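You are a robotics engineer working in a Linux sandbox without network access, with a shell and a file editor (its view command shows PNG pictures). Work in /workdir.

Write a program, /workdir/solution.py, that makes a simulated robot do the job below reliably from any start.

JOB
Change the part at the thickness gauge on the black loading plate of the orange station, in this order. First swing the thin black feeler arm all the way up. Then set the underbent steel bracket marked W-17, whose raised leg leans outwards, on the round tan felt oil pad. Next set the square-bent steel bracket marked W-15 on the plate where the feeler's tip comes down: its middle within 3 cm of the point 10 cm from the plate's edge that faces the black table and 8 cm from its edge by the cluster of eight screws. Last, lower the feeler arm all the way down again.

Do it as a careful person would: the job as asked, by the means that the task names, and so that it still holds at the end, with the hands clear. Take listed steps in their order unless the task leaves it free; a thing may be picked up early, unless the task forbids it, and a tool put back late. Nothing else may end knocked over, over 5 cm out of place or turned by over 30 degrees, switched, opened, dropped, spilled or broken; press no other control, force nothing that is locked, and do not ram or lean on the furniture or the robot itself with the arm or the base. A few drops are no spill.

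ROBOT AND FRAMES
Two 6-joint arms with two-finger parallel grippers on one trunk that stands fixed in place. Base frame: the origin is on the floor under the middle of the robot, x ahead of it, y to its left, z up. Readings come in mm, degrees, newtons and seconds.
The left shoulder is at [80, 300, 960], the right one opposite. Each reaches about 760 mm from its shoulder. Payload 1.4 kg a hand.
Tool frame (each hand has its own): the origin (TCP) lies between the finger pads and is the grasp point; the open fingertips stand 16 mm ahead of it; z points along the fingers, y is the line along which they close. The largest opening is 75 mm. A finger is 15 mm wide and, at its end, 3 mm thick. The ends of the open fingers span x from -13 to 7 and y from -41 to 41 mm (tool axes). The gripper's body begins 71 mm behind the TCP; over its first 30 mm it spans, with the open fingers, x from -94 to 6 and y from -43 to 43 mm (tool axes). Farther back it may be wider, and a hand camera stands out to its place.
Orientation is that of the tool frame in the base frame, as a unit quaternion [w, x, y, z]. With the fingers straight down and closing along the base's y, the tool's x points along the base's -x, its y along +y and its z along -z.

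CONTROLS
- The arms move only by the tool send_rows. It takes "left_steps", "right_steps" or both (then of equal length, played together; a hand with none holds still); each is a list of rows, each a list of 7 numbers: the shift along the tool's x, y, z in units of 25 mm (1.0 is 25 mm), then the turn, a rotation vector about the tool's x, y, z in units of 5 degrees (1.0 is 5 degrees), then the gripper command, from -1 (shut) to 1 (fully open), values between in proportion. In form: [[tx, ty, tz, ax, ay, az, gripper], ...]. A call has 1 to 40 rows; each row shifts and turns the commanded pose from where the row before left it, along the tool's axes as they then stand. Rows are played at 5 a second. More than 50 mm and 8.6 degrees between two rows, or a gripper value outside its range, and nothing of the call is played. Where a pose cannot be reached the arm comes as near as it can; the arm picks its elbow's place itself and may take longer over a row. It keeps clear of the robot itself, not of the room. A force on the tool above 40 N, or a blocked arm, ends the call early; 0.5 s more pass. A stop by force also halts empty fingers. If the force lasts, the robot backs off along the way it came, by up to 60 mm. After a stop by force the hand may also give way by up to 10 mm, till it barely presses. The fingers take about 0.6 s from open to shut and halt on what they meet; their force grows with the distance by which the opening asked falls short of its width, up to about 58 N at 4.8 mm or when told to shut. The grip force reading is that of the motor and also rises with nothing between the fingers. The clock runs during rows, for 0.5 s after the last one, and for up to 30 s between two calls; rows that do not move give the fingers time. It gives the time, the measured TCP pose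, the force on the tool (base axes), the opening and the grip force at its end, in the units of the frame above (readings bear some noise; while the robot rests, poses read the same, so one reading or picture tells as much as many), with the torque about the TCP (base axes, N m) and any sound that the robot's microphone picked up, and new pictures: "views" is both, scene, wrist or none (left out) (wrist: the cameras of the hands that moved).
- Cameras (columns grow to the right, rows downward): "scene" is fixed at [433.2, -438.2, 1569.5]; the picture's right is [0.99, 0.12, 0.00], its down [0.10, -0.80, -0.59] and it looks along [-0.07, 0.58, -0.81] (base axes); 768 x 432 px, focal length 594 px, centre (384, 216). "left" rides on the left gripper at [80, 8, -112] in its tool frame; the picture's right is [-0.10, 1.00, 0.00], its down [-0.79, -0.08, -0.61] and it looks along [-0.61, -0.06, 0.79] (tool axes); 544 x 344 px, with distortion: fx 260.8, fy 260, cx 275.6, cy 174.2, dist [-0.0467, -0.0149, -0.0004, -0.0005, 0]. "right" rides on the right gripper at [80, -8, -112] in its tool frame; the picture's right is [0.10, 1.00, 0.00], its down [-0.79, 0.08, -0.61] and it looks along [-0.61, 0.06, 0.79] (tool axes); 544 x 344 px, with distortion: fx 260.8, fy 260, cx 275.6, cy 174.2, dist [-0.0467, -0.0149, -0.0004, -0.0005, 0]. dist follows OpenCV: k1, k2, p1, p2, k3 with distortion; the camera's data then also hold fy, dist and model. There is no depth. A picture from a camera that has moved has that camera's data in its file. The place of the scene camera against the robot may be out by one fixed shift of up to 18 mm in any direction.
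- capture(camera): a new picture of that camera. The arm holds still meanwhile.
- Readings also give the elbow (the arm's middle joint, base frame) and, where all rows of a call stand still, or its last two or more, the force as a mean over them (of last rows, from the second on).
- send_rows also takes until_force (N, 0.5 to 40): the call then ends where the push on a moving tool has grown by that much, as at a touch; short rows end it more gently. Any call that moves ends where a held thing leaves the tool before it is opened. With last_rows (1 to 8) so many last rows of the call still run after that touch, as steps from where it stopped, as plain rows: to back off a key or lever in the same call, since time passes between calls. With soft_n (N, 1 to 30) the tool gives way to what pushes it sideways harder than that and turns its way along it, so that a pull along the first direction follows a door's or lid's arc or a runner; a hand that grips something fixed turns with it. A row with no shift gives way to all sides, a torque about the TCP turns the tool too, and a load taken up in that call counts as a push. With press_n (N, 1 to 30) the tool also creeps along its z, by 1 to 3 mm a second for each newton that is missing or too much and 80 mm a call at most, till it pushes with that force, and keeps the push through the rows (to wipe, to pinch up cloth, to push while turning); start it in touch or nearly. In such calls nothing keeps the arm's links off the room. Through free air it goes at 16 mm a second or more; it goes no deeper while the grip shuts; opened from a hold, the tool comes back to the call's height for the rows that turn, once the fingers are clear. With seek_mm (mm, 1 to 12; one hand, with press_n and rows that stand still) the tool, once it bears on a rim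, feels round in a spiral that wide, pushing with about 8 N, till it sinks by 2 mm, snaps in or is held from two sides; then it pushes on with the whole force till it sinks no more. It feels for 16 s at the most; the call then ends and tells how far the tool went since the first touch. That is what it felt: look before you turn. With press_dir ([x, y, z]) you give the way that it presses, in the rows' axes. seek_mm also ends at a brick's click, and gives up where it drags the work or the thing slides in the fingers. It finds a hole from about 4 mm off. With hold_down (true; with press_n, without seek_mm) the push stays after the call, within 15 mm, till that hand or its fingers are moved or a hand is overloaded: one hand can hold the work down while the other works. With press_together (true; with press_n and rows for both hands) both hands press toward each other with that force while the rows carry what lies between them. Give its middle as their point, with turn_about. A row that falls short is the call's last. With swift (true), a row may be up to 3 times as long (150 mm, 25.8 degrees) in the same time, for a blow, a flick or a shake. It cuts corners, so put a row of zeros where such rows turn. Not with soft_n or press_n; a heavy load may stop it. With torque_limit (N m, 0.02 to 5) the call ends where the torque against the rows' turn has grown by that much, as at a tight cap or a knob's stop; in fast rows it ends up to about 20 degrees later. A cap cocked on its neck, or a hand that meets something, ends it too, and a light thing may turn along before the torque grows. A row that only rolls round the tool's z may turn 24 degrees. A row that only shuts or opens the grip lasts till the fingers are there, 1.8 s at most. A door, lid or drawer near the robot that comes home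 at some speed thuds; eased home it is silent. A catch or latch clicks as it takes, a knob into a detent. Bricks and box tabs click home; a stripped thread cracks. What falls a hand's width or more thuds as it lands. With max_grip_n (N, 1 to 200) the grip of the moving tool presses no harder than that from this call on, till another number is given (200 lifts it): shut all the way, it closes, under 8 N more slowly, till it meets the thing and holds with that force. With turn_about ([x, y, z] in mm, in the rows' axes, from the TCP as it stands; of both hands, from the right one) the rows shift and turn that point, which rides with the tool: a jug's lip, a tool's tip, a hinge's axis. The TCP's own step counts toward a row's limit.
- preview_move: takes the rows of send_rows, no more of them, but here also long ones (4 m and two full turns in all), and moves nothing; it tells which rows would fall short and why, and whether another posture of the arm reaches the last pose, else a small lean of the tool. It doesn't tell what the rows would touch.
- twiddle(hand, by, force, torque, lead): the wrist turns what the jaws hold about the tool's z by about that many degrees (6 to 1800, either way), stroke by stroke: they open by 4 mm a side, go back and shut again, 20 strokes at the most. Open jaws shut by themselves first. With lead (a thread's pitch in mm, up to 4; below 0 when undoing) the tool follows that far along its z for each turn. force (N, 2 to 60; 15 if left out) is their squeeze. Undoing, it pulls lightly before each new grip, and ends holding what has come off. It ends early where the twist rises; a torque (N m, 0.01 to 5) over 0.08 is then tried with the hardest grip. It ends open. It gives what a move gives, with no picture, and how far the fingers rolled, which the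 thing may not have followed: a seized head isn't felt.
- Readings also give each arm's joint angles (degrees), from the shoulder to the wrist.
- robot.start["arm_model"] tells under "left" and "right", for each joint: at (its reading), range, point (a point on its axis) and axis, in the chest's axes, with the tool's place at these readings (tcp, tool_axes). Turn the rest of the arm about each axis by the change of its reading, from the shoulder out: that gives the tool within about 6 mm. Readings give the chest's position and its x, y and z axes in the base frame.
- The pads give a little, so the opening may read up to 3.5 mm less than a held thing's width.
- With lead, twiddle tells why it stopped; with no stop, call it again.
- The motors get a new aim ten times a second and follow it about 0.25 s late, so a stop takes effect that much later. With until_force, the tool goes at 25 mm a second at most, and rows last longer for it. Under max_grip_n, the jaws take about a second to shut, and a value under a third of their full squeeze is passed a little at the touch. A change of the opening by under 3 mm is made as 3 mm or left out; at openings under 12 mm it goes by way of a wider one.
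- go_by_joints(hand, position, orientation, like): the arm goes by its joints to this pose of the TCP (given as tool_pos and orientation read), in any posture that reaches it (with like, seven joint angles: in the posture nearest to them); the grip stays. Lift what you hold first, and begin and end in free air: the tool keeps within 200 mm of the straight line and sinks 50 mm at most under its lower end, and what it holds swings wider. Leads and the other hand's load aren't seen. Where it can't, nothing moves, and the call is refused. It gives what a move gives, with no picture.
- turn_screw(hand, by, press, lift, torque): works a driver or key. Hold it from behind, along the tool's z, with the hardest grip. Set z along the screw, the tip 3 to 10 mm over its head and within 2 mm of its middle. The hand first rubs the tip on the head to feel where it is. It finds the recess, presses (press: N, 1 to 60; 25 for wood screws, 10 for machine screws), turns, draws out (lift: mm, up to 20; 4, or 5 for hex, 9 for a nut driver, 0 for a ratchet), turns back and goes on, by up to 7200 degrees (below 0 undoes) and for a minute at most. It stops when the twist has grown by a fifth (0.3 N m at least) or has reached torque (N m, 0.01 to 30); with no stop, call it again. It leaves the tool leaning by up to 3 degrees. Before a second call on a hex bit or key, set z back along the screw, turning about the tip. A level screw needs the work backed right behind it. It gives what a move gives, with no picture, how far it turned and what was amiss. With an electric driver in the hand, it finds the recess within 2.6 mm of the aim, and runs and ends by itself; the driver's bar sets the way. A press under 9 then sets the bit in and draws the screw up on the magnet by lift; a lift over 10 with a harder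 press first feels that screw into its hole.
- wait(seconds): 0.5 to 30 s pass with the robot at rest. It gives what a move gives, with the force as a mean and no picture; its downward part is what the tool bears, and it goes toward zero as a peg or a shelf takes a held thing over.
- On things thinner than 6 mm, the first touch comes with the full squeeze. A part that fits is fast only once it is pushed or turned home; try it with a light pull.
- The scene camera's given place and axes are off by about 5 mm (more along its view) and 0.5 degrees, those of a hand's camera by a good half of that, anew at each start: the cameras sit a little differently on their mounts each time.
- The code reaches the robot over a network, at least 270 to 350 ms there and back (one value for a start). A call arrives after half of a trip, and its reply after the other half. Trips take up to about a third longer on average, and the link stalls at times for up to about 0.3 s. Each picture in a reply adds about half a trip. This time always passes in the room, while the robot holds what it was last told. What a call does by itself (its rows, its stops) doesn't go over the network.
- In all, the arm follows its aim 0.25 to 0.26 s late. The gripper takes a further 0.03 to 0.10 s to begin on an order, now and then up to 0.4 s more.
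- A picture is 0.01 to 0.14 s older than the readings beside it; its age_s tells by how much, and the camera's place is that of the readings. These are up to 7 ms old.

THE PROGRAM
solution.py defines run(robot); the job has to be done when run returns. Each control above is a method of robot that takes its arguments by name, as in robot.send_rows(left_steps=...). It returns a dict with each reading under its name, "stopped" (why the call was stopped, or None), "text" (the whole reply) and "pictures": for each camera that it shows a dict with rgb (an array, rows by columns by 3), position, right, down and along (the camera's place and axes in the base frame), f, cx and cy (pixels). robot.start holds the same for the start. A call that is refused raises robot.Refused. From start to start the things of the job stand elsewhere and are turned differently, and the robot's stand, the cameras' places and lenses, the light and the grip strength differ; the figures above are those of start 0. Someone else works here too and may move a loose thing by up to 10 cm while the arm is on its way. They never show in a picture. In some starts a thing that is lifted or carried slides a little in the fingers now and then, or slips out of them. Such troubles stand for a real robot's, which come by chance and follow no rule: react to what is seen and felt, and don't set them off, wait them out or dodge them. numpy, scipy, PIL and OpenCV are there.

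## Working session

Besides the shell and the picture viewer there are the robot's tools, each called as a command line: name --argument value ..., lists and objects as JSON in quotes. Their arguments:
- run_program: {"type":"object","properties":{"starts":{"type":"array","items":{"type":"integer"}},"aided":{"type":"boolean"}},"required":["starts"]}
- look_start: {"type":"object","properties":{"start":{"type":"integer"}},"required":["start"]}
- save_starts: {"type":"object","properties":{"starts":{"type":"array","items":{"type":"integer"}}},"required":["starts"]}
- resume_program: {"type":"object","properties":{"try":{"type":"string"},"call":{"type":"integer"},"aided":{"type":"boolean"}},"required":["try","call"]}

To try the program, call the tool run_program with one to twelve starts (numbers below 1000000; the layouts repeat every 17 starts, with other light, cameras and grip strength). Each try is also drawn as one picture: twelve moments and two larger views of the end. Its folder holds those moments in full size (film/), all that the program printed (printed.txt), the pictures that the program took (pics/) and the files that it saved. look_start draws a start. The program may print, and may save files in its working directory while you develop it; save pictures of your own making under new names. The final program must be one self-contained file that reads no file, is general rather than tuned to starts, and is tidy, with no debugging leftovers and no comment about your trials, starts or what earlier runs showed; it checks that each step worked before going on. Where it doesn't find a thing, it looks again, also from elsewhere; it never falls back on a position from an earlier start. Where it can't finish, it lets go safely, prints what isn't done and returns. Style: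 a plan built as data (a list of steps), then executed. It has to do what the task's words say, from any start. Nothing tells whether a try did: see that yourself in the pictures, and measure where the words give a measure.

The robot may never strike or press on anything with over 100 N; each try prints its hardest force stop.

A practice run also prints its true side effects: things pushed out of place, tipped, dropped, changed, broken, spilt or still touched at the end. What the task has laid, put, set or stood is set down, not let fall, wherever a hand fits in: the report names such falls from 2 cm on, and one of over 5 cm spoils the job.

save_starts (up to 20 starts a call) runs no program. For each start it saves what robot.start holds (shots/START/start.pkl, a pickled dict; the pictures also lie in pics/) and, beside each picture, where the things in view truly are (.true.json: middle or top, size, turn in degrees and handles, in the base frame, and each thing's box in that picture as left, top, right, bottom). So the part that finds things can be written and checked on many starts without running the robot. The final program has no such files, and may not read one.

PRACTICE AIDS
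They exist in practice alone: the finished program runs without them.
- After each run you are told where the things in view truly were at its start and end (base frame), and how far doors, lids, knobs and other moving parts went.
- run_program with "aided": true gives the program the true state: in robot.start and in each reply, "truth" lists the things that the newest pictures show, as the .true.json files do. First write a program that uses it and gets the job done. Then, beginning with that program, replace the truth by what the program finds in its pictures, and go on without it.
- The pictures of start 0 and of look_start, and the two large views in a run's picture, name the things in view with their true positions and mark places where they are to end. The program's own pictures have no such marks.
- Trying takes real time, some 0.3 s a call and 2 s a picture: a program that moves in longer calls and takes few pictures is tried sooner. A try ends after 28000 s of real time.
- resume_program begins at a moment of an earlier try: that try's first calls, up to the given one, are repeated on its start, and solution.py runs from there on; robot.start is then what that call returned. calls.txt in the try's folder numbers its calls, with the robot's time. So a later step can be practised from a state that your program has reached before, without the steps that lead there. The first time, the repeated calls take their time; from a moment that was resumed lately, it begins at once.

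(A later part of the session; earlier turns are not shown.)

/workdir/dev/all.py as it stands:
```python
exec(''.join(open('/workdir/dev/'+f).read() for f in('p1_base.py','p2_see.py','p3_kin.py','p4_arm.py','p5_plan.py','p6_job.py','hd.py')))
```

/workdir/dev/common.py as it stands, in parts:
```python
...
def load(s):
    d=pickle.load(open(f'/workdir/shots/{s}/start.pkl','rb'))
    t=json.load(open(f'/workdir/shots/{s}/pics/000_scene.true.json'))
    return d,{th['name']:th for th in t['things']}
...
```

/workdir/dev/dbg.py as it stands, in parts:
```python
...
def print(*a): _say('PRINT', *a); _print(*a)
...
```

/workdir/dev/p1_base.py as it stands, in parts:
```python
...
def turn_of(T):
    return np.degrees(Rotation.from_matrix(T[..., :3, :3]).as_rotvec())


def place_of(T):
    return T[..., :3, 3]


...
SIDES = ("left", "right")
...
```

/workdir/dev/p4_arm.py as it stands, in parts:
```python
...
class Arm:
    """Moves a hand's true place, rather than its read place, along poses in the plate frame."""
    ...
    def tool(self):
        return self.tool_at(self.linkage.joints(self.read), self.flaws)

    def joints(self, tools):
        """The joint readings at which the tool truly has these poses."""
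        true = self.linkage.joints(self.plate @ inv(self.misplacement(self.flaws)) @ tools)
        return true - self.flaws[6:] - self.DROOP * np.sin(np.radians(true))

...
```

```bash
cd /workdir/dev && cat > t20.py <<'EOF'
exec(open('all.py').read())
import glob
np.set_printoptions(precision=2)
rows=[];KK=[]
for f in sorted(glob.glob('../runs/00[56]*/sends.pkl')):
  S=pickle.load(open(f,'rb'))
  for h in SIDES:
    lk=ARMS[h].linkage;prev=None;R=[]
    for s in S:
        if s['side']!=h: continue
        q=lk.joints(s['read']);c=lk.joints(s['sent']);lag=c-q
        if abs(lag).max()>3 and not s['touched']: break
        Ts=lk.tool(q+np.eye(7,6));J=np.c_[place_of(Ts[:6]-Ts[6])/1000/np.radians(1),turn_of(Ts[:6]@inv(Ts[6]))]
        tau=-J@np.r_[s[h+'_contact_force'],s[h+'_ft_torque']]
        if abs(lag).max()<2.5 and q[2]>40: KK.append((tau,lag))
        if prev is not None and not np.allclose(s['aim'],prev) and (not s['touched'] or s['load']):
            d=np.where(abs(s['lead'])>0.98*Arm.FRICTION,np.sign(s['lead']),0)*(abs(s['aim']-prev)>2)
            R.append((lag,d,J[:,2],np.full(6,s['load']),q))
        prev=s['aim']
    R=np.array(R)
    if len(R)>6:
        rows.append(R);F=R[R[:,3,0]==0]
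        m=lambda sg:np.array([np.median(F[F[:,1,j]==sg,0,j]) if (F[:,1,j]==sg).any() else 0 for j in range(6)])
        print(f[8:-10],h[0],'+',m(1),'-',m(-1))
KK=np.array(KK);print('K',(KK[:,0]*KK[:,1]).sum(0)/(KK[:,1]**2).sum(0)*57.3)
R=np.concatenate(rows)
for j in range(6):
    r=R[R[:,1,j]!=0];A=np.c_[np.ones(len(r)),r[:,1,j],r[:,2,j],r[:,1,j]*abs(r[:,2,j]),r[:,2,j]*r[:,3,j]];x=np.linalg.lstsq(A,r[:,0,j],rcond=1e-3)[0]
    print(j,len(r),'const,dir,lever,dir*lever,load*lever',x,'res',np.std(A@x-r[:,0,j]).round(2),'K',3283/1000/x[4] if x[4] else 0)
EOF
python3 t20.py
```

```text
005_start0 r + [ 0.28  0.71 -0.16  0.66  0.52  0.37] - [-0.14 -0.11 -1.24 -0.21 -0.19 -0.47]
005_start10 l + [ 0.09  0.92  0.41 -0.08  0.67  0.7 ] - [-0.18 -0.12 -0.18 -1.16  0.01  0.08]
005_start16 l + [0.62 0.65 0.4  0.05 0.26 0.82] - [-0.15 -0.27 -0.43 -1.06 -0.56 -0.25]
005_start2 l + [0.29 0.69 0.27 0.53 0.18 0.57] - [-0.16 -0.41 -0.55 -0.14 -0.54 -0.25]
005_start2 r + [0.32 0.63 0.33 0.23 0.   0.47] - [ 0.   -0.45 -0.54 -0.25 -0.23 -0.26]
005_start3 l + [0.49 0.64 0.3  0.45 0.34 0.35] - [-0.25 -0.44 -0.4  -0.37 -0.43 -0.24]
005_start3 r + [0.34 0.92 0.39 0.4  0.35 0.28] - [-0.2  -0.51 -0.76 -0.6  -0.54 -0.04]
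005_start31 l + [0.33 0.37 0.39 0.44 0.25 0.51] - [-0.27 -0.59 -0.72 -0.51 -0.41 -0.32]
006_start10 l + [-0.03  0.45  0.48  0.2   0.75  0.12] - [-0.43 -0.23 -0.57 -0.41 -0.31 -0.6 ]
006_start4 l + [0.18 0.6  0.47 0.6  0.46 0.21] - [-0.18 -0.46 -0.7  -0.48 -0.27 -0.56]
006_start5 l + [0.2  0.66 0.45 0.94 0.45 0.41] - [-0.19 -0.58 -0.42 -0.4  -0.44 -0.62]
006_start5 r + [0.21 0.6  0.36 0.42 0.45 0.31] - [-0.15 -0.71 -0.3  -0.29 -0.21 -0.41]
006_start6 l + [ 0.    0.74 -0.01  0.19  0.52  0.25] - [-0.32 -0.37 -0.27 -0.19 -0.41 -0.38]
006_start6 r + [0.17 0.45 0.4  0.07 0.35 0.13] - [-0.34 -0.6  -0.39 -0.44 -0.26 -0.43]
006_start9 l + [0.34 0.71 0.43 0.29 0.54 0.26] - [-0.38 -0.47 -0.84 -0.57 -0.44 -0.33]
006_start9 r + [0.48 0.46 0.7  0.39 0.27 0.4 ] - [-0.1  -0.55 -0.52 -0.43 -0.43  0.12]
K [59.12 34.31 75.09 11.59  3.08  5.59]
0 134 const,dir,lever,dir*lever,load*lever [ 0.02  0.25 -0.    0.    0.  ] res 0.26 K 9999617431401174.0
1 226 const,dir,lever,dir*lever,load*lever [0.36 0.11 0.88 1.33 0.59] res 0.28 K 5.559900957590418
2 215 const,dir,lever,dir*lever,load*lever [-0.13 -0.06 -0.04  1.47  0.44] res 0.46 K 7.474176514463631
3 236 const,dir,lever,dir*lever,load*lever [-0.14  0.42 -0.25  0.21  3.83] res 0.45 K 0.8560677723647508
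4 164 const,dir,lever,dir*lever,load*lever [ 0.03  0.38  1.97 -1.13  3.46] res 0.25 K 0.9497151005591102
5 181 const,dir,lever,dir*lever,load*lever [-0.01  0.32  5.77  1.64  1.65] res 0.29 K 1.9860404091473662
```

```bash
cd /workdir/dev; ls; wc -l p*.py; cat build.sh; cat p1_base.py
```

```text
all.py
build.sh
common.py
dbg.py
ed.py
feas.py
feas2.py
feas3.py
grip.py
hd.py
kin.py
mont.py
off.py
ortho.py
p1_base.py
p2_see.py
p3_kin.py
p4_arm.py
p5_plan.py
p6_job.py
p6_old.txt
scenecams.pkl
screws0.py
show.py
show2.py
t1.py
t10.py
t11.py
t12.py
t13.py
t14.py
t15.py
t16.py
t17.py
t18.py
t19.py
t2.py
t20.py
t3.py
t4.py
t5.py
t6.py
t7.py
t8.py
t9.py
tower.py
tr.sh
tri.py
views1.pkl
vis.py
  266 p1_base.py
  253 p2_see.py
   56 p3_kin.py
  125 p4_arm.py
  237 p5_plan.py
  306 p6_job.py
 1243 total
cd /workdir/dev; cat p1_base.py p2_see.py p3_kin.py p4_arm.py p5_plan.py p6_job.py $1 > ../solution.py
[ -z "$1" ] && sed -i '/#DBG/d' ../solution.py
python3 -c "exec(open('/workdir/solution.py').read())"; wc -l ../solution.py
"""Change the part at the thickness gauge.

The station is found by the screw heads on its loading plate.  They also tell, for every picture,
where its camera and the hand under it truly are.  Brackets, pad and feeler arm are found by
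fitting their outlines to the pictures; grips and paths are chosen by reach and clearance.

Lengths are mm, angles degrees, poses 4 x 4 matrices.  Unless said otherwise they are in the
plate frame: x along the feeler's hinge towards the tower, y from the hinge to the feeler's tip,
z up from the top of the plate.
"""
import copy
import itertools
from collections import namedtuple
from functools import lru_cache

import cv2
import numpy as np
from numpy.linalg import inv, norm
from scipy.optimize import least_squares
from scipy.spatial.transform import Rotation


class Trouble(Exception):
    """A step did not go as it should."""


# ---------------------------------------------------------------- geometry

X, Y, Z = np.eye(3)


def pose(axes=np.eye(3), place=(0, 0, 0)):
    axes, place = np.asarray(axes, float), np.asarray(place, float)
    T = np.zeros(np.broadcast_shapes(axes.shape[:-2], place.shape[:-1]) + (4, 4))
    T[..., :3, :3], T[..., :3, 3], T[..., 3, 3] = axes, place, 1
    return T


def shift(place):
    return pose(place=place)


def turn(vector, about=(0, 0, 0)):
    """Turns by rotation vectors about a point."""
    vector = np.asarray(vector, float)
    axes = Rotation.from_rotvec(np.radians(vector.reshape(-1, 3))).as_matrix()
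    return pose(axes.reshape(vector.shape + (3,)), about) @ shift(np.negative(about))


def turn_of(T):
    return np.degrees(Rotation.from_matrix(T[..., :3, :3]).as_rotvec())


def place_of(T):
    return T[..., :3, 3]


def yaw_of(T):
    return np.degrees(np.arctan2(T[..., 1, 0], T[..., 0, 0]))


def tilt_of(T):
    return np.degrees(np.arccos(np.clip(T[..., 2, 2], -1, 1)))


def frame(y, z, place):
    """Poses from their y and z axes."""
    y, z = np.broadcast_arrays(y, z)
    x = unit(np.cross(y, z))
    return pose(np.stack([x, np.cross(unit(z), x), unit(z)], -1), place)


def apply(T, points):
    return np.asarray(points) @ np.swapaxes(T[..., :3, :3], -1, -2) + T[..., None, :3, 3]


def unit(v):
    return v / np.maximum(norm(v, axis=-1, keepdims=True), 1e-9)


def dot(a, b):
    return np.sum(a * b, -1)


def ramp(value, low, high):
    return np.clip((value - low) / (high - low), 0, 1)


def grid(*axes):
    return np.array(list(itertools.product(*axes)), float)


def apart(a, b):
    """About how far the corners of a thing of a bracket's size lie apart in two poses."""
    corners = grid((-25, 25), (-25, 25), [0])
    return norm(apply(a, corners) - apply(b, corners), axis=-1).max()


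def through(poses, mm=10.0, degrees=4.0):
    """Small straight steps through these poses."""
    path = [poses[0]]
    for a, b in zip(poses, poses[1:]):
        way, swing = place_of(b) - place_of(a), turn_of(inv(a) @ b)
        parts = np.linspace(0, 1, int(max(norm(way) / mm, norm(swing) / degrees)) + 2)[1:, None]
        path += list(shift(parts * way) @ a @ turn(parts * swing))


Solid = namedtuple("Solid", "pose half rounding")


def box(x, y, z, rounding=0.0):
    spans = np.array([x, y, z], float)
    return Solid(shift(spans.mean(1)), (spans[:, 1] - spans[:, 0]) / 2, rounding)


def strip(line, width, thickness):
    """The boxes of a strip that is bent along a line in the y-z plane."""
    return [Solid(frame(b - a, np.cross(X, b - a), (a + b) / 2),
                  np.array([width, norm(b - a), thickness]) / 2, 0.0)
            for a, b in zip(line, line[1:])]


def put(T, solids):
    return [solid._replace(pose=T @ solid.pose) for solid in solids]


def distance(solids, points):
    """Distance of each point from the nearest solid, negative inside."""
    flat = np.ascontiguousarray(points.reshape(-1, 3).T, np.float32)
    best = np.full(flat.shape[1], 1e3, np.float32)

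    def outside(a, b):
        return np.sqrt(np.maximum(a, 0) ** 2 + np.maximum(b, 0) ** 2) + np.minimum(np.maximum(a, b), 0)

    for T, half, rounding in solids:
        back = inv(T).astype(np.float32)
        core = np.float32(half - (rounding, rounding, 0))
        x, y, z = abs(back[:3, :3] @ flat + back[:3, 3:]) - core[:, None]
        best = np.minimum(best, outside(outside(x, y) - rounding, z))
    return best.reshape(points.shape[:-1])


def clearance(solids, poses, balls):
    """Room between the solids and a body of balls (x, y, z, radius), for each of its poses."""
    return (distance(solids, apply(poses, balls[:, :3])) - balls[:, 3]).min(-1)


# ---------------------------------------------------------------- what the things are like

PLATE_HEIGHT = 800.0
PLATE = [box((-62, 182), (102, 342), (-800, 0))]
PLATE_MIDDLE = np.array([60.0, 220.0, 0.0])
SURROUNDS = [box((-250, 400), (-300, 500), (-800, -20))]
TOWER = [box((180, 295), (-60, 192), (-20, 72)),        # orange block beside the plate
         box((219, 262), (38, 77), (0, 160)),           # its two clamps
         box((219, 262), (142, 179), (0, 160)),
         box((264, 290), (2, 228), (0, 248))]           # its black frame
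SCREWS = np.array(
    [(-51.8, 322.4), (-8.7, 323.4), (33.5, 324.3), (96.8, 324.6), (160.2, 324.6), (-38.8, 255.0),
     (3.4, 256.0), (41.8, 258.0), (96.7, 258.1), (160.3, 257.9), (36.7, 194.6), (94.0, 194.8),
     (160.4, 194.9), (36.7, 154.6), (88.7, 154.5), (157.4, 151.6), (34.8, 117.3), (84.8, 117.3),
     *grid((-40.7, -20.7), (126.2, 147.3, 168.5, 189.6))]) @ np.eye(2, 3)
GAUGE_SPOT = np.array([14.0, 200.5, 0.0])

HINGE = np.array([0.0, 0.0, -35.0])
DOWN, UP = 0.0, 40.0
FEELER_LINE = np.array([(0, 0, -30), (0, 44, 0), (0, 104, 17), (0, 172, 31), (0, 226, 31)], float)
FEELER_BAR = strip(FEELER_LINE, 10, 18)
FEELER_KNOB = [box((-9, 9), (205, 223), (38, 53), 9.0)]
FEELER_TIP = [box((-4, 4), (211, 219), (0, 24), 4.0)]

# A bracket's frame lies under its middle, with y towards the raised leg: toe, bend, top edge.
PROFILES = {"W-15": np.array([(0, -25.0, 1.5), (0, 23.5, 1.5), (0, 23.5, 40.0)]),
            "W-17": np.array([(0, -36.5, 1.5), (0, 13.0, 1.5), (0, 35.3, 33.2)])}
BRACKET_WIDTH, SHEET = 60.0, 3.0
BRACKET_NEWTONS = 1.2
PAD_HEIGHT = 19.0
SIDES = ("left", "right")
SOLIDS = {"feeler": FEELER_BAR + FEELER_KNOB + FEELER_TIP,
          "pad": [box((-41, 41), (-41, 41), (0, PAD_HEIGHT), 41.0)],
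          **dict.fromkeys(SIDES, [box((-100, 105), (-62, 62), (-280, 16), 30.0)]),
          **{name: strip(line, BRACKET_WIDTH, SHEET) for name, line in PROFILES.items()}}

WIDE_OPEN, FEELER_OPEN = 75.0, 36.0
FINGER_PAD = np.array([-3.0, 0.0, 7.0])
# Sections of a finger in the tool frame: z, x of its back edge, thickness.
FINGER = np.array([(17, -2.5, 3.3), (7, -11.5, 5.3), (0, -17.5, 6.4), (-9, -24, 8.2), (-19, -30, 11.6),
                   (-30, -35.5, 16.6), (-40, -45, 20.8), (-50, -68, 23.6)])
FOREARM_BALLS = np.array([(0, 0, 0, 48), *np.linspace((-45, 0, 45, 48), (0, 0, 252, 42), 6)])
WRIST_BALLS = np.array([(0, 0, 35, 38), (-45, 0, 45, 30), (-40, 0, 74, 34), (-68, 0, 74, 37)], float)


def feeler_pose(angle):
    return turn(np.multiply.outer(angle, X), HINGE)


@lru_cache(None)
def hand_balls(side, opening):
    """Fingers, body and camera of a hand, as balls (x, y, z, radius) in its tool frame."""
    finger = [(x, thick / 2, min(z, 16), thick / 2) for z, back, thick in FINGER
              for x in np.linspace(back + thick / 2, 6 - thick / 2, int((6 - back) / (7 + thick / 2)) + 1)]
    finger += [(x, y, -62, 7) for x in np.linspace(-89, 1, 7) for y in (4, 19)]
    balls = [(x, sign * (opening / 2 + y), z, radius) for x, y, z, radius in finger for sign in (-1, 1)]
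    balls += [(x, y, -79, 15) for x in (-82, -57, -31, -6) for y in (-32, -11, 11, 32)]
    balls += [(-44, 0, z, 33) for z in (-110, -140, -170)]
    lean = 0.1 if side == "left" else -0.1
    balls += [(x, lean * x, -119, 8) for x in range(-5, 70, 12)] + [(86, 80 * lean, -119, 20)]
    return np.array(balls, float)


@lru_cache(None)
def bracket_balls(name):
    line = PROFILES[name]
    return np.array([(x, *point[1:], SHEET / 2) for a, b in zip(line, line[1:])
                     for point in np.linspace(a, b, 5) for x in np.linspace(-29, 29, 9)])


# How a thing looks: points along its edges, spots that do (weight above 0) or do not have its
# tone, and the flat faces with which it hides parts of itself.
Look = namedtuple("Look", "edges tangents spots weights tone screens")


def look_of(lines, spots=(), tone="steel", screens=(), spacing=6.0):
    edges = [(a + (b - a) * (i + 0.5) / n, unit(b - a))
             for line in map(np.asarray, lines) for a, b in zip(line, line[1:])
             for n in [int(norm(b - a) / spacing) + 1] for i in range(n)]
    spots = np.array(spots, float).reshape(-1, 4)
    return Look(*np.swapaxes(edges, 0, 1), spots[:, :3], spots[:, 3], tone, screens)


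def circle(middle, radius, corners):
    a = np.linspace(0, 2 * np.pi, corners + 1)
    return middle + radius * np.c_[np.cos(a), np.sin(a), 0 * a]


def bracket_look(name):
    toe, bend, top = line = PROFILES[name]
    half = X * BRACKET_WIDTH / 2
    holes = [toe + (x, 12, 1.5) for x in (-18, 18)]
    lines = [line - half, line + half, *[(p - half, p + half) for p in line]]
    lines += [circle(hole, 3.5, 6) for hole in holes]
    across = (-25, -12, 0, 12, 25)
    spots = [(x, toe[1] + y, SHEET, 1.0) for x in across for y in (4, 22, 32, 42)]
    inner = bend + 2.2 * np.cross(X, unit(top - bend))      # the outer face mirrors the black plate
    spots += [(*(x * X + inner + part * (top - bend)), 0.7) for x in across for part in (0.35, 0.75)]
    spots += [(*hole, -1.0) for hole in holes]
    return look_of(lines, spots, screens=SOLIDS[name])


def pad_look():
    spots = [(*p, 1.0) for radius, count in ((10, 5), (22, 10), (33, 24))
             for p in circle(PAD_HEIGHT * Z, radius, count)[1:]]
    return look_of([circle((PAD_HEIGHT - 2) * Z, 41, 48)], spots, "felt")


def fingers_look():
    z, back, thick = FINGER.T
    outline = np.r_[np.c_[back, 0 * z, z][5::-1], [(5, 0, 16)], np.c_[5 + 0 * z, thick, z]]
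    return look_of([(outline + WIDE_OPEN / 2 * Y) * (1, sign, 1) for sign in (-1, 1)], spacing=2)


LOOKS = {"pad": pad_look(), "fingers": fingers_look(), **{name: bracket_look(name) for name in PROFILES},
         "feeler": look_of([FEELER_LINE + (x, 0, z) for x in (-5, 5) for z in (-7, 7)],
                           [(*p, 1.5) for p in circle((0, 214, 48), 4, 6)[1:]], spacing=8)}
```

```bash
cd /workdir/dev; cat p3_kin.py p4_arm.py
```

```text
# ---------------------------------------------------------------- the arms

class Linkage:
    """Kinematics of one arm in the base frame: swing, three pitches, wrist yaw and roll."""

    STRETCHED = 10.0        # the elbow's least bend

    def __init__(self, model, chest):
        moving = [0, 1, 3, 4, 5, 6]
        at, limits, points, axes = [np.array(model[key], float)[moving]
                                    for key in ("at", "range", "point", "axis")]
        tool = frame(*model["tool_axes"][1:], model["tcp"])
        wrist = points[4] + axes[4] * dot(points[5] - points[4], axes[4])
        self.root = np.array([*points[0, :2], points[1, 2]]) + chest
        self.offset = norm((points[1] - points[0])[:2])
        self.lengths = norm(np.diff([*points[1:4], wrist], axis=0), axis=1)
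        self.wrist = apply(inv(tool), [wrist])[0]
        now = self.joints(shift(chest) @ tool)
        nudged = [self.joints(shift(chest) @ turn(axis, point) @ tool) for axis, point in zip(axes, points)]
        sense = np.sign(np.diag(nudged - now))
        self.limits = np.sort(now[:, None] + sense[:, None] * (limits - at[:, None]))
        self.limits[2, 0] = self.STRETCHED

    def joints(self, tool):
        x, y, z = np.moveaxis(tool[..., :3, :3], -1, 0)
        wrist = place_of(tool @ shift(self.wrist)) - self.root
        out = unit(wrist * (1, 1, 0))
        side = np.cross(Z, out)
        pitch = np.arctan2(dot(z, out), z[..., 2]) % (2 * np.pi)
        a, b, c = self.lengths
        far, high = dot(wrist, out) - self.offset - c * np.sin(pitch), wrist[..., 2] - c * np.cos(pitch)
        elbow = np.arccos(np.clip((far ** 2 + high ** 2 - a * a - b * b) / (2 * a * b), -1, 1))
        elbow = np.maximum(elbow, np.radians(self.STRETCHED))
        shoulder = np.arctan2(far, high) - np.arctan2(b * np.sin(elbow), a + b * np.cos(elbow))
        hinge = np.cross(side, z)
        return np.degrees(np.stack(
            [np.arctan2(out[..., 1], out[..., 0]), shoulder, elbow, pitch - shoulder - elbow,
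             np.arcsin(np.clip(dot(z, side), -1, 1)), np.arctan2(-dot(y, hinge), dot(x, hinge))], -1))

    def links(self, joints):
        """Frames at the elbow, at the wrist's pitch joint, at its yaw joint, and the tool."""
        swing, shoulder, elbow, pitch, yaw, roll = np.moveaxis(joints, -1, 0)[..., None]
        a, b, c = self.lengths
        upper = shift(self.root) @ turn(swing * Z) @ shift(self.offset * X) @ turn(shoulder * Y)
        fore = upper @ shift(a * Z) @ turn(elbow * Y)
        hand = fore @ shift(b * Z) @ turn(pitch * Y)
        return fore, hand, hand @ shift(c * Z) @ turn(-yaw * X) @ turn(roll * Z) @ shift(-self.wrist)

    def tool(self, joints):
        return self.links(joints)[-1]

    def margin(self, joints):
        """Degrees left to the nearest end of a joint's range; those of a stretching elbow count less."""
        below = (joints - self.limits[:, 0]) * (1, 1, 0.4, 1, 1, 1)
        return np.minimum(below, self.limits[:, 1] - joints).min(-1)


def risk(room):
    """How likely this much room is too little."""
    return np.exp(np.minimum(-np.asarray(room) / 4, 5))


class Arm:
    """Moves a hand's true place, rather than its read place, along poses in the plate frame."""

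    FRICTION = np.array([0.25, 0.7, 0.45, 0.35, 0.3, 0.28])     # degrees by which each joint trails
    STIFFNESS = np.array([80, 80, 80, 40, 10, 10]) * 1e3        # N mm per radian
    DROOP = np.array([0, 0.45, 0, 0, 0, 0])                     # degrees, unseen by the motors
    # Usual size of the flaws: shift and turn of the plate frame, and the offset of each joint.
    FLAWS = np.array([14, 14, 4, 0.4, 0.4, 0.4, 0.5, 0.5, 0.5, 2, 1.5, 1.5])

    def __init__(self, robot, side):
        self.robot, self.side = robot, side
        self.linkage = Linkage(robot.start["arm_model"][side], robot.start["chest position"])
        self.plate = np.eye(4)          # the plate frame in the base frame
        self.flaws, self.fixes = np.zeros(12), []
        self.note(robot.start)
        self.camera = inv(self.read) @ View(robot.start["pictures"][side]).read
        self.opening, self.load = WIDE_OPEN, 0.0
        self.home = None
        self.aim_at(self.read)

    def note(self, reply):
        w, x, y, z = reply[self.side + "_orientation"]
        self.read = pose(Rotation.from_quat([x, y, z, w]).as_matrix(), reply[self.side + "_tool_pos"])
        self.width, self.squeeze = reply[self.side + "_width"], reply[self.side + "_finger_force"]
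        self.angles = reply[self.side + "_joint angles"]

    def aim_at(self, command):
        self.sent, self.aim, self.lead = command, self.linkage.joints(command), np.zeros(6)

    def tool_at(self, joints, flaws):
        """Where the tool truly is at these joint readings."""
        true = joints + flaws[6:] + self.DROOP * np.sin(np.radians(joints))
        return self.misplacement(flaws) @ inv(self.plate) @ self.linkage.tool(true)

    @staticmethod
    def misplacement(flaws):
        return shift(flaws[:3]) @ turn(flaws[3:6], PLATE_MIDDLE)

    @property
    def tool(self):
        return self.tool_at(self.linkage.joints(self.read), self.flaws)

    def joints(self, tools):
        """The joint readings at which the tool truly has these poses."""
        true = self.linkage.joints(self.plate @ inv(self.misplacement(self.flaws)) @ tools)
        return true - self.flaws[6:] - self.DROOP * np.sin(np.radians(true))

    def correct(self, tool, weight):
        """Takes note of where the tool truly is, and fits the arm's flaws to all such notes."""
        self.fixes = [fix for fix in self.fixes if apart(fix[1], tool) > 25]
        self.fixes.append((self.linkage.joints(self.read), tool, weight))
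        joints, tools, weights = map(np.array, zip(*self.fixes))
        weights[-1] *= 2

        def misfit(flaws):
            model = self.tool_at(joints, flaws)
            errors = np.c_[place_of(model - tools) / 0.8, turn_of(model @ inv(tools)) / 0.15]
            return np.r_[(errors * weights[:, None]).ravel(), flaws / self.FLAWS]

        self.flaws = least_squares(misfit, self.flaws, method="lm").x

    def balls(self, tools, opening):
        """Hand, wrist and forearm at these poses, as balls."""
        fore, wrist, _ = self.linkage.links(self.linkage.joints(self.plate @ tools))
        parts = [(tools, hand_balls(self.side, round(opening))),
                 (inv(self.plate) @ wrist, WRIST_BALLS), (inv(self.plate) @ fore, FOREARM_BALLS)]
        return (np.concatenate([apply(T, balls[:, :3]) for T, balls in parts], -2),
                np.concatenate([balls[:, 3] for _, balls in parts]))

    def danger(self, tools, opening, solids, target=()):
        """Risk at each pose of falling short or of hitting something; plate and target may be near."""
        total = risk(2 * self.linkage.margin(self.joints(tools)))
        able = total < 0.8
        total[~able] += 100
        if able.any():
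            middles, radii = self.balls(tools[able], opening)
            for group, slack in ((solids, 0), (PLATE, 7 - radii / 4), (target, 7)):
                total[able] += risk((distance(group, middles) - radii + slack).min(-1))
        return total

    def send(self, commands, rest=1, **options):
        """Plays these commanded poses (base frame), then stands still for some rows."""
        commands = np.array([self.sent, *commands, *[commands[-1]] * rest])
        steps = inv(commands[:-1]) @ commands[1:]
        grip = np.full(len(steps), 2 * self.opening / WIDE_OPEN - 1)
        rows = np.c_[place_of(steps) / 25, turn_of(steps) / 5, grip].tolist()
        for first in range(0, len(rows), 40):
            reply = self.robot.send_rows(**{self.side + "_steps": rows[first:first + 40]}, **options)
            self.note(reply)
            if reply["stopped"]:
                self.aim_at(self.read)
                raise Trouble(f"the {self.side} hand was stopped: {reply['stopped']}")
        self.sent = commands[-1]

    def move(self, poses, mm=6.0, within=None):
        """Goes through these poses by `mm` a row, ahead of the joints' friction and sag."""
        joints = self.joints(through([self.tool, *poses], mm, min(mm / 2, 6))[1:])
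        joints = np.clip(joints, *self.linkage.limits.T)
        leads = []
        for aim in joints:
            self.lead = np.clip(self.lead + 2 * (aim - self.aim), -self.FRICTION, self.FRICTION)
            self.aim = aim
            leads.append(self.lead)
        heights = self.linkage.tool(joints[:, None] + np.eye(7, 6))[..., 2, 3]
        levers = (heights[:, :6] - heights[:, 6:]) / np.radians(1)
        sags = np.degrees(self.load * levers / self.STIFFNESS)
        self.send(through([self.sent, *self.linkage.tool(joints + leads + sags)], 45, 8)[1:])
        for _ in range(3 if within else 0):
            miss = place_of(self.linkage.tool(self.aim)) - place_of(self.read)
            if norm(miss) > 30:
                raise Trouble(f"the {self.side} hand is held back by {norm(miss):.0f} mm")
            if norm(miss) < within:
                break
            self.send([shift(miss) @ self.sent])

    def set_fingers(self, opening, **options):
        self.opening = opening
        self.send([self.sent], rest=2, **options)
```

```bash
cd /workdir/dev; cat p6_job.py; cat dbg.py
```

```text
# ---------------------------------------------------------------- the robot at the station

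BRACKETS = ("W-17", "W-15")
SURE = {"feeler": 0.08, "pad": 0.2, "W-17": 0.25, "W-15": 0.25}     # quality of a true sighting


def feeler_sighting(views):
    angles = np.arange(DOWN - 2, UP + 3)
    best = angles[rate(views, LOOKS["feeler"], feeler_pose(angles), 2.0)[0].argmax()]
    return refine(views, LOOKS["feeler"], lambda x: feeler_pose(best + x[:, 0]), [1])


def sighting(views, name, where):
    """A loose thing near where it is thought to lie, leaving out what the other things hide."""
    others = [solid for other in ("feeler", *BRACKETS) if other != name and other in where
              for solid in put(where[other], SOLIDS[other])]
    return refine([view.behind(others) for view in views if view.exact],
                  LOOKS[name], sliding(where[name]), (1.5, 1.5, 2))


def bracket_sightings(views, name, pad):
    """Where a bracket may be: on the plate, on the pad, or askew."""
    round_pad = place_of(pad) + grid(range(-44, 45, 4), range(-44, 45, 4), [0])
    level = search(views, name) + search(views, name, shift(PAD_HEIGHT * Z), round_pad, keep=2)
    level.sort(key=lambda seen: -seen.evidence)
    askew = [refine(views, LOOKS[name], tumbling(seen.pose), (3, 3, 5, 8, 8, 4)) for seen in level[:2]]
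    return level + [seen._replace(evidence=0.85 * seen.evidence) for seen in askew if tilt_of(seen.pose) > 7]


class Cell:
    """The robot, and what it knows of where things are."""

    def __init__(self, robot):
        self.robot = robot
        self.arms = [Arm(robot, side) for side in SIDES]
        self.scene = None
        self.where = {}                     # poses by name; a thing in the air is left out
        self.touched = self.hold = None     # the thing that fingers are at, and how

    def view(self, camera):
        return View(self.robot.capture(camera=camera)["pictures"][camera])

    def find_station(self):
        """Finds the plate, and sends the hands to where they watch it."""
        for arm in self.arms:
            arm.move([shift(115 * Z) @ arm.tool], mm=25)
        views = [View(self.robot.start["pictures"]["scene"])]
        for swing in (15, 15, -50, 0):
            count, plate = max(map(find_plate, views), key=lambda found: found[0])
            if count > 8:
                break
            for arm in self.arms:
                root = arm.linkage.root
                arm.move([turn(swing * np.sign(root[1]) * Z, root) @ arm.tool], mm=25)
            views = [self.view(camera) for camera in ("scene", *SIDES)]
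        else:
            raise Trouble("the loading plate is not to be seen")
        guess = inv(plate) @ views[0].read
        self.scene = views[0].pose if views[0].register(guess, place_of(guess), 15, 1) > 5 else guess
        for arm in self.arms:
            arm.plate = plate
        for arm, other in zip(self.arms, self.arms[::-1]):
            views = [View(self.robot.start["pictures"][arm.side]), self.view(arm.side)]
            arm.home = self.where[arm.side] = home_of(arm, other, self.scene)
            self.go_home(arm)
            views.append(self.view(arm.side))
            for view in views:
                view.pose = arm.camera
            fingers = refine(views, LOOKS["fingers"], shift, (2.5, 2.5, 2.5), (2, 1.5, 1, 0.7, 0.5, 0.5))
            arm.camera = inv(fingers.pose) @ arm.camera

    def go_home(self, arm):
        way = route(arm, arm.tool, arm.home, arm.opening, solids_of(self.where, arm.side))
        arm.move(way.poses, mm=20)

    def hand_view(self, arm):
        """A picture from a hand, which also corrects where the hand is taken to be."""
        view, guess = self.view(arm.side), arm.tool @ arm.camera
        mm, degrees, needed = (4, 0.8, 2.3) if arm.fixes else (15, 4, 5)
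        screws = view.register(guess, place_of(arm.tool), mm, degrees)
        if screws > needed:
            arm.correct(view.pose @ inv(arm.camera), min(screws / 10, 1.0))
        else:
            view.pose, view.exact = guess, False
        return view

    def look(self):
        """Pictures from all cameras."""
        views = [*map(self.hand_view, self.arms), self.view("scene")]
        views[-1].pose = self.scene
        balls = np.concatenate([np.c_[arm.balls(arm.tool, arm.width)] for arm in self.arms])
        for view in views:
            view.prepare(balls)
        return views

    def locate(self, views, held=None):
        """Notes where feeler, pad and brackets are, if all are seen well.  Gives those that are not."""
        brackets = [name for name in BRACKETS if name != held]
        views = [view for view in views if view.exact]
        seen = {"feeler": feeler_sighting(views), "pad": search(views, "pad", keep=2)[0]}

        def merit(sightings):
            gaps = [clearance(put(a.pose, SOLIDS[m]), b.pose, bracket_balls(n))
                    for (m, a), (n, b) in itertools.combinations(zip(brackets, sightings), 2)]
            spans = [norm(place_of(a.pose - b.pose)) for a, b in itertools.combinations(sightings, 2)]
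            return sum(s.evidence for s in sightings) - 1e3 * any(g < 0 and d < 46 for g, d in zip(gaps, spans))

        past_feeler = [view.behind(put(seen["feeler"].pose, SOLIDS["feeler"])) for view in views]
        choices = [bracket_sightings(past_feeler, name, seen["pad"].pose) for name in brackets]
        seen.update(zip(brackets, max(itertools.product(*choices), key=merit)))
        where = {name: seen[name].pose for name in seen}
        seen.update({name: sighting(views, name, where) for name in ("pad", *brackets)})
        unsure = [name for name in seen if seen[name].quality < SURE[name]]
        if not unsure:
            self.where.update({name: seen[name].pose for name in seen})
        self.seen = seen  #DBG
        return unsure

    def survey(self):
        """Finds all things, with the hands at home; what is unsure is looked at from nearer by."""
        views = self.look()
        for arm in [*self.arms, None]:
            unsure = self.locate(views)
            if not unsure:
                return
            if arm:
                tools = outlooks(arm, (150, 220, 290), 330)
                risks = arm.danger(tools, arm.opening, solids_of(self.where, arm.side))
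                tool = tools[np.argmin(risks + norm(place_of(tools) - PLATE_MIDDLE, axis=1) / 500)]
                arm.move([tool], mm=20)
                views += self.look()
                self.go_home(arm)
        raise Trouble("not found: " + ", ".join(unsure))

    def moved(self, views, held={}):
        """Sharpens where the loose things lie.  Tells whether one is no longer there."""
        for name in [name for name in ("pad", *BRACKETS) if name in self.where]:
            seen = sighting(views, name, {**self.where, **held})
            if seen.evidence < 0.8 * SURE[name] * seen.possible - 3:
                return True
            if seen.quality > SURE[name] and seen.possible > 40:
                self.where[name] = seen.pose
        return False

    def take(self, name, hold, newtons):
        """Goes to a thing and closes the fingers on it."""
        arm, before = hold.arm, self.where[name]
        arm.opening = hold.opening
        hover = way_off(arm, hold.tool, hold.opening, name, self.where).poses[0]
        way = route(arm, arm.tool, hover, hold.opening, solids_of(self.where, arm.side))
        path = through([arm.tool, *way.poses], 19, 5.8)
        near = np.argmax(norm(place_of(path - hover), axis=1) < 55)
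        arm.move(path[:near + 1], mm=20)
        self.hand_view(arm)
        arm.move(path[near + 1:], mm=12, within=4)
        if self.moved(self.look()):
            raise Trouble("something on the plate has been moved")
        change = self.where[name] @ inv(before)
        self.touched, self.hold = name, hold
        arm.move([change @ hover, change @ hold.tool], within=2.5)
        arm.set_fingers(0, max_grip_n=newtons)
        if not self.holding():
            raise Trouble(f"the fingers did not get hold of the {name}")

    def holding(self):
        """Whether the fingers are as far apart as the touched thing keeps them."""
        least, most = {FEELER_OPEN: (5, 28), WIDE_OPEN: (53, 66)}.get(self.hold.opening, (0.4, 7))
        return self.hold.arm.opening == 0 and least < self.hold.arm.width < most

    def let_go(self, opening):
        """Opens the fingers and draws them back from the thing that they are at."""
        arm = self.hold.arm
        arm.set_fingers(opening)
        name, self.touched = self.touched, None
        arm.move(way_off(arm, arm.tool, opening, name, self.where).poses, mm=8)

    def stand_back(self):
        """Brings the hands home.  What is still held is first lowered onto whatever lies under it."""
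        name, hold = self.touched, self.hold
        if name and name not in self.where:
            lower = shift(-np.outer(range(200), Z)) @ hold.arm.tool @ inv(hold.grip)
            room = clearance(solids_of(self.where, hold.arm.side) + PLATE, lower, bracket_balls(name))
            self.where[name], hold.arm.load = lower[np.argmax(room < 0)], 0.0
            if self.holding():
                hold.arm.move([self.where[name] @ hold.grip], mm=4)
        if name:
            self.let_go(hold.opening)
        for arm in self.arms:
            if apart(arm.tool, arm.home) > 40:
                self.go_home(arm)

    def swing_feeler(self, angle):
        hold, way, _ = feeler_move(self.arms, self.where, angle)
        if hold is None:
            raise Trouble("no hand can get at the feeler arm")
        self.take("feeler", hold, 20)
        try:
            hold.arm.move(way, mm=8, within=4)
        finally:
            poses = feeler_pose(np.linspace(DOWN, UP, 41))
            self.where["feeler"] = poses[norm(place_of(poses @ hold.grip - hold.arm.tool), axis=1).argmin()]
        self.let_go(hold.opening)

    def in_hand(self, name, views):
        """The held bracket's pose; it may have slid or turned between the fingers."""
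        if not self.holding():
            raise Trouble(f"{name} has slipped out of the fingers")
        tool, things = self.hold.arm.tool, solids_of(self.where, *SIDES)[len(SURROUNDS + TOWER):]
        seen = refine([view.behind(things) for view in views], LOOKS[name],
                      lambda x: tool @ shift(x[:, :3]) @ turn(x[:, 3:]) @ inv(self.hold.grip),
                      (5, 1.5, 5, 2.5, 8, 2.5), (3, 2.5, 2, 1.5, 1.2, 1.2, 1, 1, 1))
        grip = inv(seen.pose) @ tool if seen.quality > SURE[name] else self.hold.grip
        self.hold = self.hold._replace(tool=tool, grip=grip, risk=0.0)
        return tool @ inv(grip)

    def move_bracket(self, name, goals_of, later):
        holds = bracket_holds(self.arms, self.where, name)
        hold, goal, _ = bracket_move(holds, self.where, name, *goals_of(self.where), later)
        if hold is None:
            raise Trouble(f"no hand can get at {name}")
        arm = hold.arm
        self.take(name, hold, 40)
        del self.where[name]
        arm.load = BRACKET_NEWTONS
        arm.move([shift(HOVER * Z) @ arm.tool], within=5)
        for _ in range(5):
            views = self.look()
            held = self.in_hand(name, views)
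            if self.moved(views, {name: held}):
                if self.locate([view.behind(put(held, SOLIDS[name])) for view in views], name):
                    raise Trouble("something on the plate is no longer to be seen")
                goal = bracket_move([self.hold], self.where, name, *goals_of(self.where), later).goal
            if goal is None or apart(held, shift(HOVER * Z) @ goal) < 12:
                break
            arm.move(carry(self.hold, name, held, goal, self.where).poses, mm=10, within=4)
        if goal is None or apart(held, shift(HOVER * Z) @ goal) > 20:
            raise Trouble(f"{name} cannot be brought to its place")
        arm.move([shift(height * Z) @ goal @ self.hold.grip for height in (9, 4)], mm=4, within=2.5)
        arm.load = 0.0
        arm.move([shift(-2 * Z) @ goal @ self.hold.grip], mm=3)
        self.where[name] = goal
        self.let_go(release_opening(hold))


# ---------------------------------------------------------------- the job

def on_pad(where):
    offset = place_of(where["W-17"]) - place_of(where["pad"]) - PAD_HEIGHT * Z
    return norm(offset) < 20 and abs(offset[2]) < 6 and tilt_of(where["W-17"]) < 7


def at_gauge(where):
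    offset = place_of(where["W-15"]) - GAUGE_SPOT
    return norm(offset) < 25 and abs(offset[2]) < 6 and tilt_of(where["W-15"]) < 7 and leg_room(where["W-15"]) > 1


def feeler_up(where):
    return turn_of(where["feeler"])[0] > UP - 2.5 or on_pad(where) and at_gauge(where)


def feeler_down(where):
    return turn_of(where["feeler"])[0] < DOWN + 2 and on_pad(where) and at_gauge(where)


Step = namedtuple("Step", "words action arguments done")


def plan_for(cell):
    def risk_for_new_part(where):
        holds = bracket_holds(cell.arms, where, "W-15", rounds=2)
        return risk_table(holds, where, "W-15", *gauge_goals(where)).min(initial=HOPELESS)

    def risk_for_feeler(where):
        return feeler_move(cell.arms, where, DOWN).risk

    return [Step("swing the feeler arm all the way up", cell.swing_feeler, (UP,), feeler_up),
            Step("set W-17 on the oil pad", cell.move_bracket, ("W-17", pad_goals, risk_for_new_part), on_pad),
            Step("set W-15 under the feeler", cell.move_bracket, ("W-15", gauge_goals, risk_for_feeler), at_gauge),
            Step("lower the feeler arm all the way", cell.swing_feeler, (DOWN,), feeler_down)]


def run(robot):
    """Takes the first step that isn't done, then stands back and looks, until all are done."""
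    def attempt(action, *arguments, times=1):
        for _ in range(times):
            try:
                action(*arguments)
                return True
            except (Trouble, robot.Refused) as trouble:
                print("Trouble:", trouble)
        return False

    cell = Cell(robot)
    plan = undone = plan_for(cell)
    taken = []
    ready = attempt(cell.find_station)
    while ready and attempt(cell.stand_back, times=3) and attempt(cell.survey, times=2):
        undone = [step for step in plan if not step.done(cell.where)]
        if not undone or taken.count(undone[0]) == 5:
            break
        taken.append(undone[0])
        print("Step:", undone[0].words)
        attempt(undone[0].action, *undone[0].arguments)
    print("Not done: " + "; ".join(step.words for step in undone) if undone else "The job is done.")


# ======== debug wrapper (development only)
import pickle, time, traceback
np.set_printoptions(suppress=True, precision=1, linewidth=200)
_NM = {'underbent steel bracket': 'W-17', 'steel angle bracket': 'W-15', 'felt oil pad': 'pad'}
class _G: truth = {}; B = None; log = []; n = 0; lines = []; cell = None
def _say(*a): _G.lines.append(' '.join(str(x) for x in a))
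def _tr(r):
    t = r.get('truth') or []
    for x in (t['things'] if isinstance(t, dict) else t):
        if x['name'] == 'thickness feeler arm':
            ax = unit(np.array(x['axis'], float)); _G.B = frame(np.cross(Z, ax), Z, [*x['pivot'][:2], 800]); _G.truth['feeler'] = x['now']
        elif x['name'] in _NM: _G.truth[_NM[x['name']]] = x
def _true(name):
    x = _G.truth.get(name)
    if x is None or _G.B is None: return ''
    if name == 'feeler': return f'[true {x}]'
    p = apply(inv(_G.B), [x['centre']])[0]
    return f"[true {p[:2].round()} z{x['foot_top_z'][0]-800:.0f} y{(x['yaw']-yaw_of(_G.B)+180)%360-180:.0f} t{x['tilt']}]"
def _ps(name, T):
    return f'{name} {turn_of(T)[0]:.1f}' if name == 'feeler' else f'{name} {place_of(T).round()} y{yaw_of(T):.0f} t{tilt_of(T):.0f}'
class _Robot:
    def __init__(s, r): s.r = r; s.start = r.start; s.Refused = r.Refused; _tr(r.start)
    def __getattr__(s, k):
        def call(**kw):
            r = getattr(s.r, k)(**kw); _G.n += 1; _tr(r)
            if k != 'capture':
                h = kw.get('hand') or ('left' if 'left_steps' in kw else 'right')
                _say(f"    #{_G.n} {k[:4]} {h[0]} n{len(kw.get(h+'_steps',[]))} t{r['t']} F{r[h+'_contact_force']} w{r[h+'_width']} g{r[h+'_finger_force']}", r['stopped'] or '', *[f'{q}:{v}' for q, v in r.items() if 'sound' in q or 'heard' in q])
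            return r
        return call
def _wrap(owner, name, after):
    f = getattr(owner, name) if not isinstance(owner, dict) else owner[name]
    def g(*a, **k):
        r = f(*a, **k); after(r, *a, **k); return r
    owner.__setitem__(name, g) if isinstance(owner, dict) else setattr(owner, name, g)
_wrap(Arm, 'move', lambda r, s, poses, **k: len(poses) and _say(f'  move {s.side[0]} to {place_of(poses[-1]).round()} miss {place_of(s.tool-poses[-1])} {turn_of(s.tool@inv(poses[-1]))} q{s.aim.round()}', _true(_G.cell.touched)))
_wrap(Arm, 'correct', lambda r, s, t, w: (apart(t, s.home) > 40 or len(s.fixes) == 1 and apart(t, _G.before) > 4) and _say(f'  #{_G.n} fix {s.side[0]} n{_G.cnt:.1f} jump {place_of(t-_G.before)} {norm(turn_of(t@inv(_G.before))):.1f} rest {norm(place_of(t-s.tool)):.1f}'))
_hv = Cell.hand_view
def _hv2(s, arm):
    _G.before = arm.tool
    return _hv(s, arm)
Cell.hand_view = _hv2
def _reg(r, s, *a):
    _G.cnt = r
    if r <= 2.3: _say(f'  #{_G.n} only {r:.1f} screws')
_wrap(View, 'register', _reg)
_wrap(Cell, 'locate', lambda r, s, *a, **k: _say(f' #{_G.n} LOCATE', *[f'{_ps(n, x.pose)} q{x.quality:.2f}/{x.possible:.0f} {_true(n)} |' for n, x in s.seen.items()]))
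_wrap(Cell, 'moved', lambda r, s, *a: _say('  moved', r))
def _ih(r, s, n, v):
    d = inv(s.hold.grip)@_G.grip; _G.grip = s.hold.grip
    _say('  in hand', _ps(n, r), _true(n), 'slid', place_of(d), turn_of(d), 'q%.2f' % _G.seen.quality)
_wrap(Cell, 'in_hand', _ih)
_wrap(Cell, '__init__', lambda r, s, *a: setattr(_G, 'cell', s))
_wrap(globals(), 'refine', lambda r, *a, **k: setattr(_G, 'seen', r))
_wrap(Cell, 'look', lambda r, s: _G.log.append(dict(n=_G.n, touched=s.touched, hold=s.hold and (s.hold.arm.side, s.hold.grip, s.hold.opening), where=dict(s.where), truth=dict(_G.truth), B=_G.B, tools={a.side: (a.tool, a.width, a.camera, a.flaws, a.read, a.plate) for a in s.arms},
      views={k: dict(rgb=np.uint8(v.rgb), pose=v.pose, read=v.read, focal=v.focal, centre=v.centre, lens=v.lens, exact=v.exact, depth=np.float16(v.depth)) for k, v in zip((*SIDES, 'scene'), r)})))
_G.sends = []
_wrap(Arm, 'note', lambda r, s, q: setattr(s, 'reply', {k: v for k, v in q.items() if k.startswith(s.side)}))
_wrap(Arm, 'send', lambda r, s, *a, **k: _G.sends.append(dict(n=_G.n, side=s.side, sent=s.sent, read=s.read, aim=s.aim, lead=s.lead, load=s.load, touched=_G.cell.touched, **s.reply)))
_take = Cell.take
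def _take2(s, name, h, *a):
    _say(f'TAKE {name} {h.arm.side} risk {h.risk:.2f} open {h.opening:.0f} tilt {180-tilt_of(h.tool):.0f} skew {turn_of(inv(s.where[name])@h.tool@inv(h.grip)).round()} at {place_of(h.grip).round()} cpu {time.process_time():.0f}')
    _G.grip = h.grip
    return _take(s, name, h, *a)
Cell.take = _take2
_print = print
def print(*a): _say('PRINT', *a); _print(*a)
_run = run
def run(robot):
    try: _run(_Robot(robot))
    except Exception: print(traceback.format_exc()[-900:])
    _say('cpu %.0f' % time.process_time())
    open('trace.txt', 'w').write('\n'.join(_G.lines).replace('. ', ' ').replace('.]', ']') + '\n')
    pickle.dump(_G.sends, open('sends.pkl', 'wb'))
    pickle.dump(_G.log, open('log.pkl', 'wb'))
```

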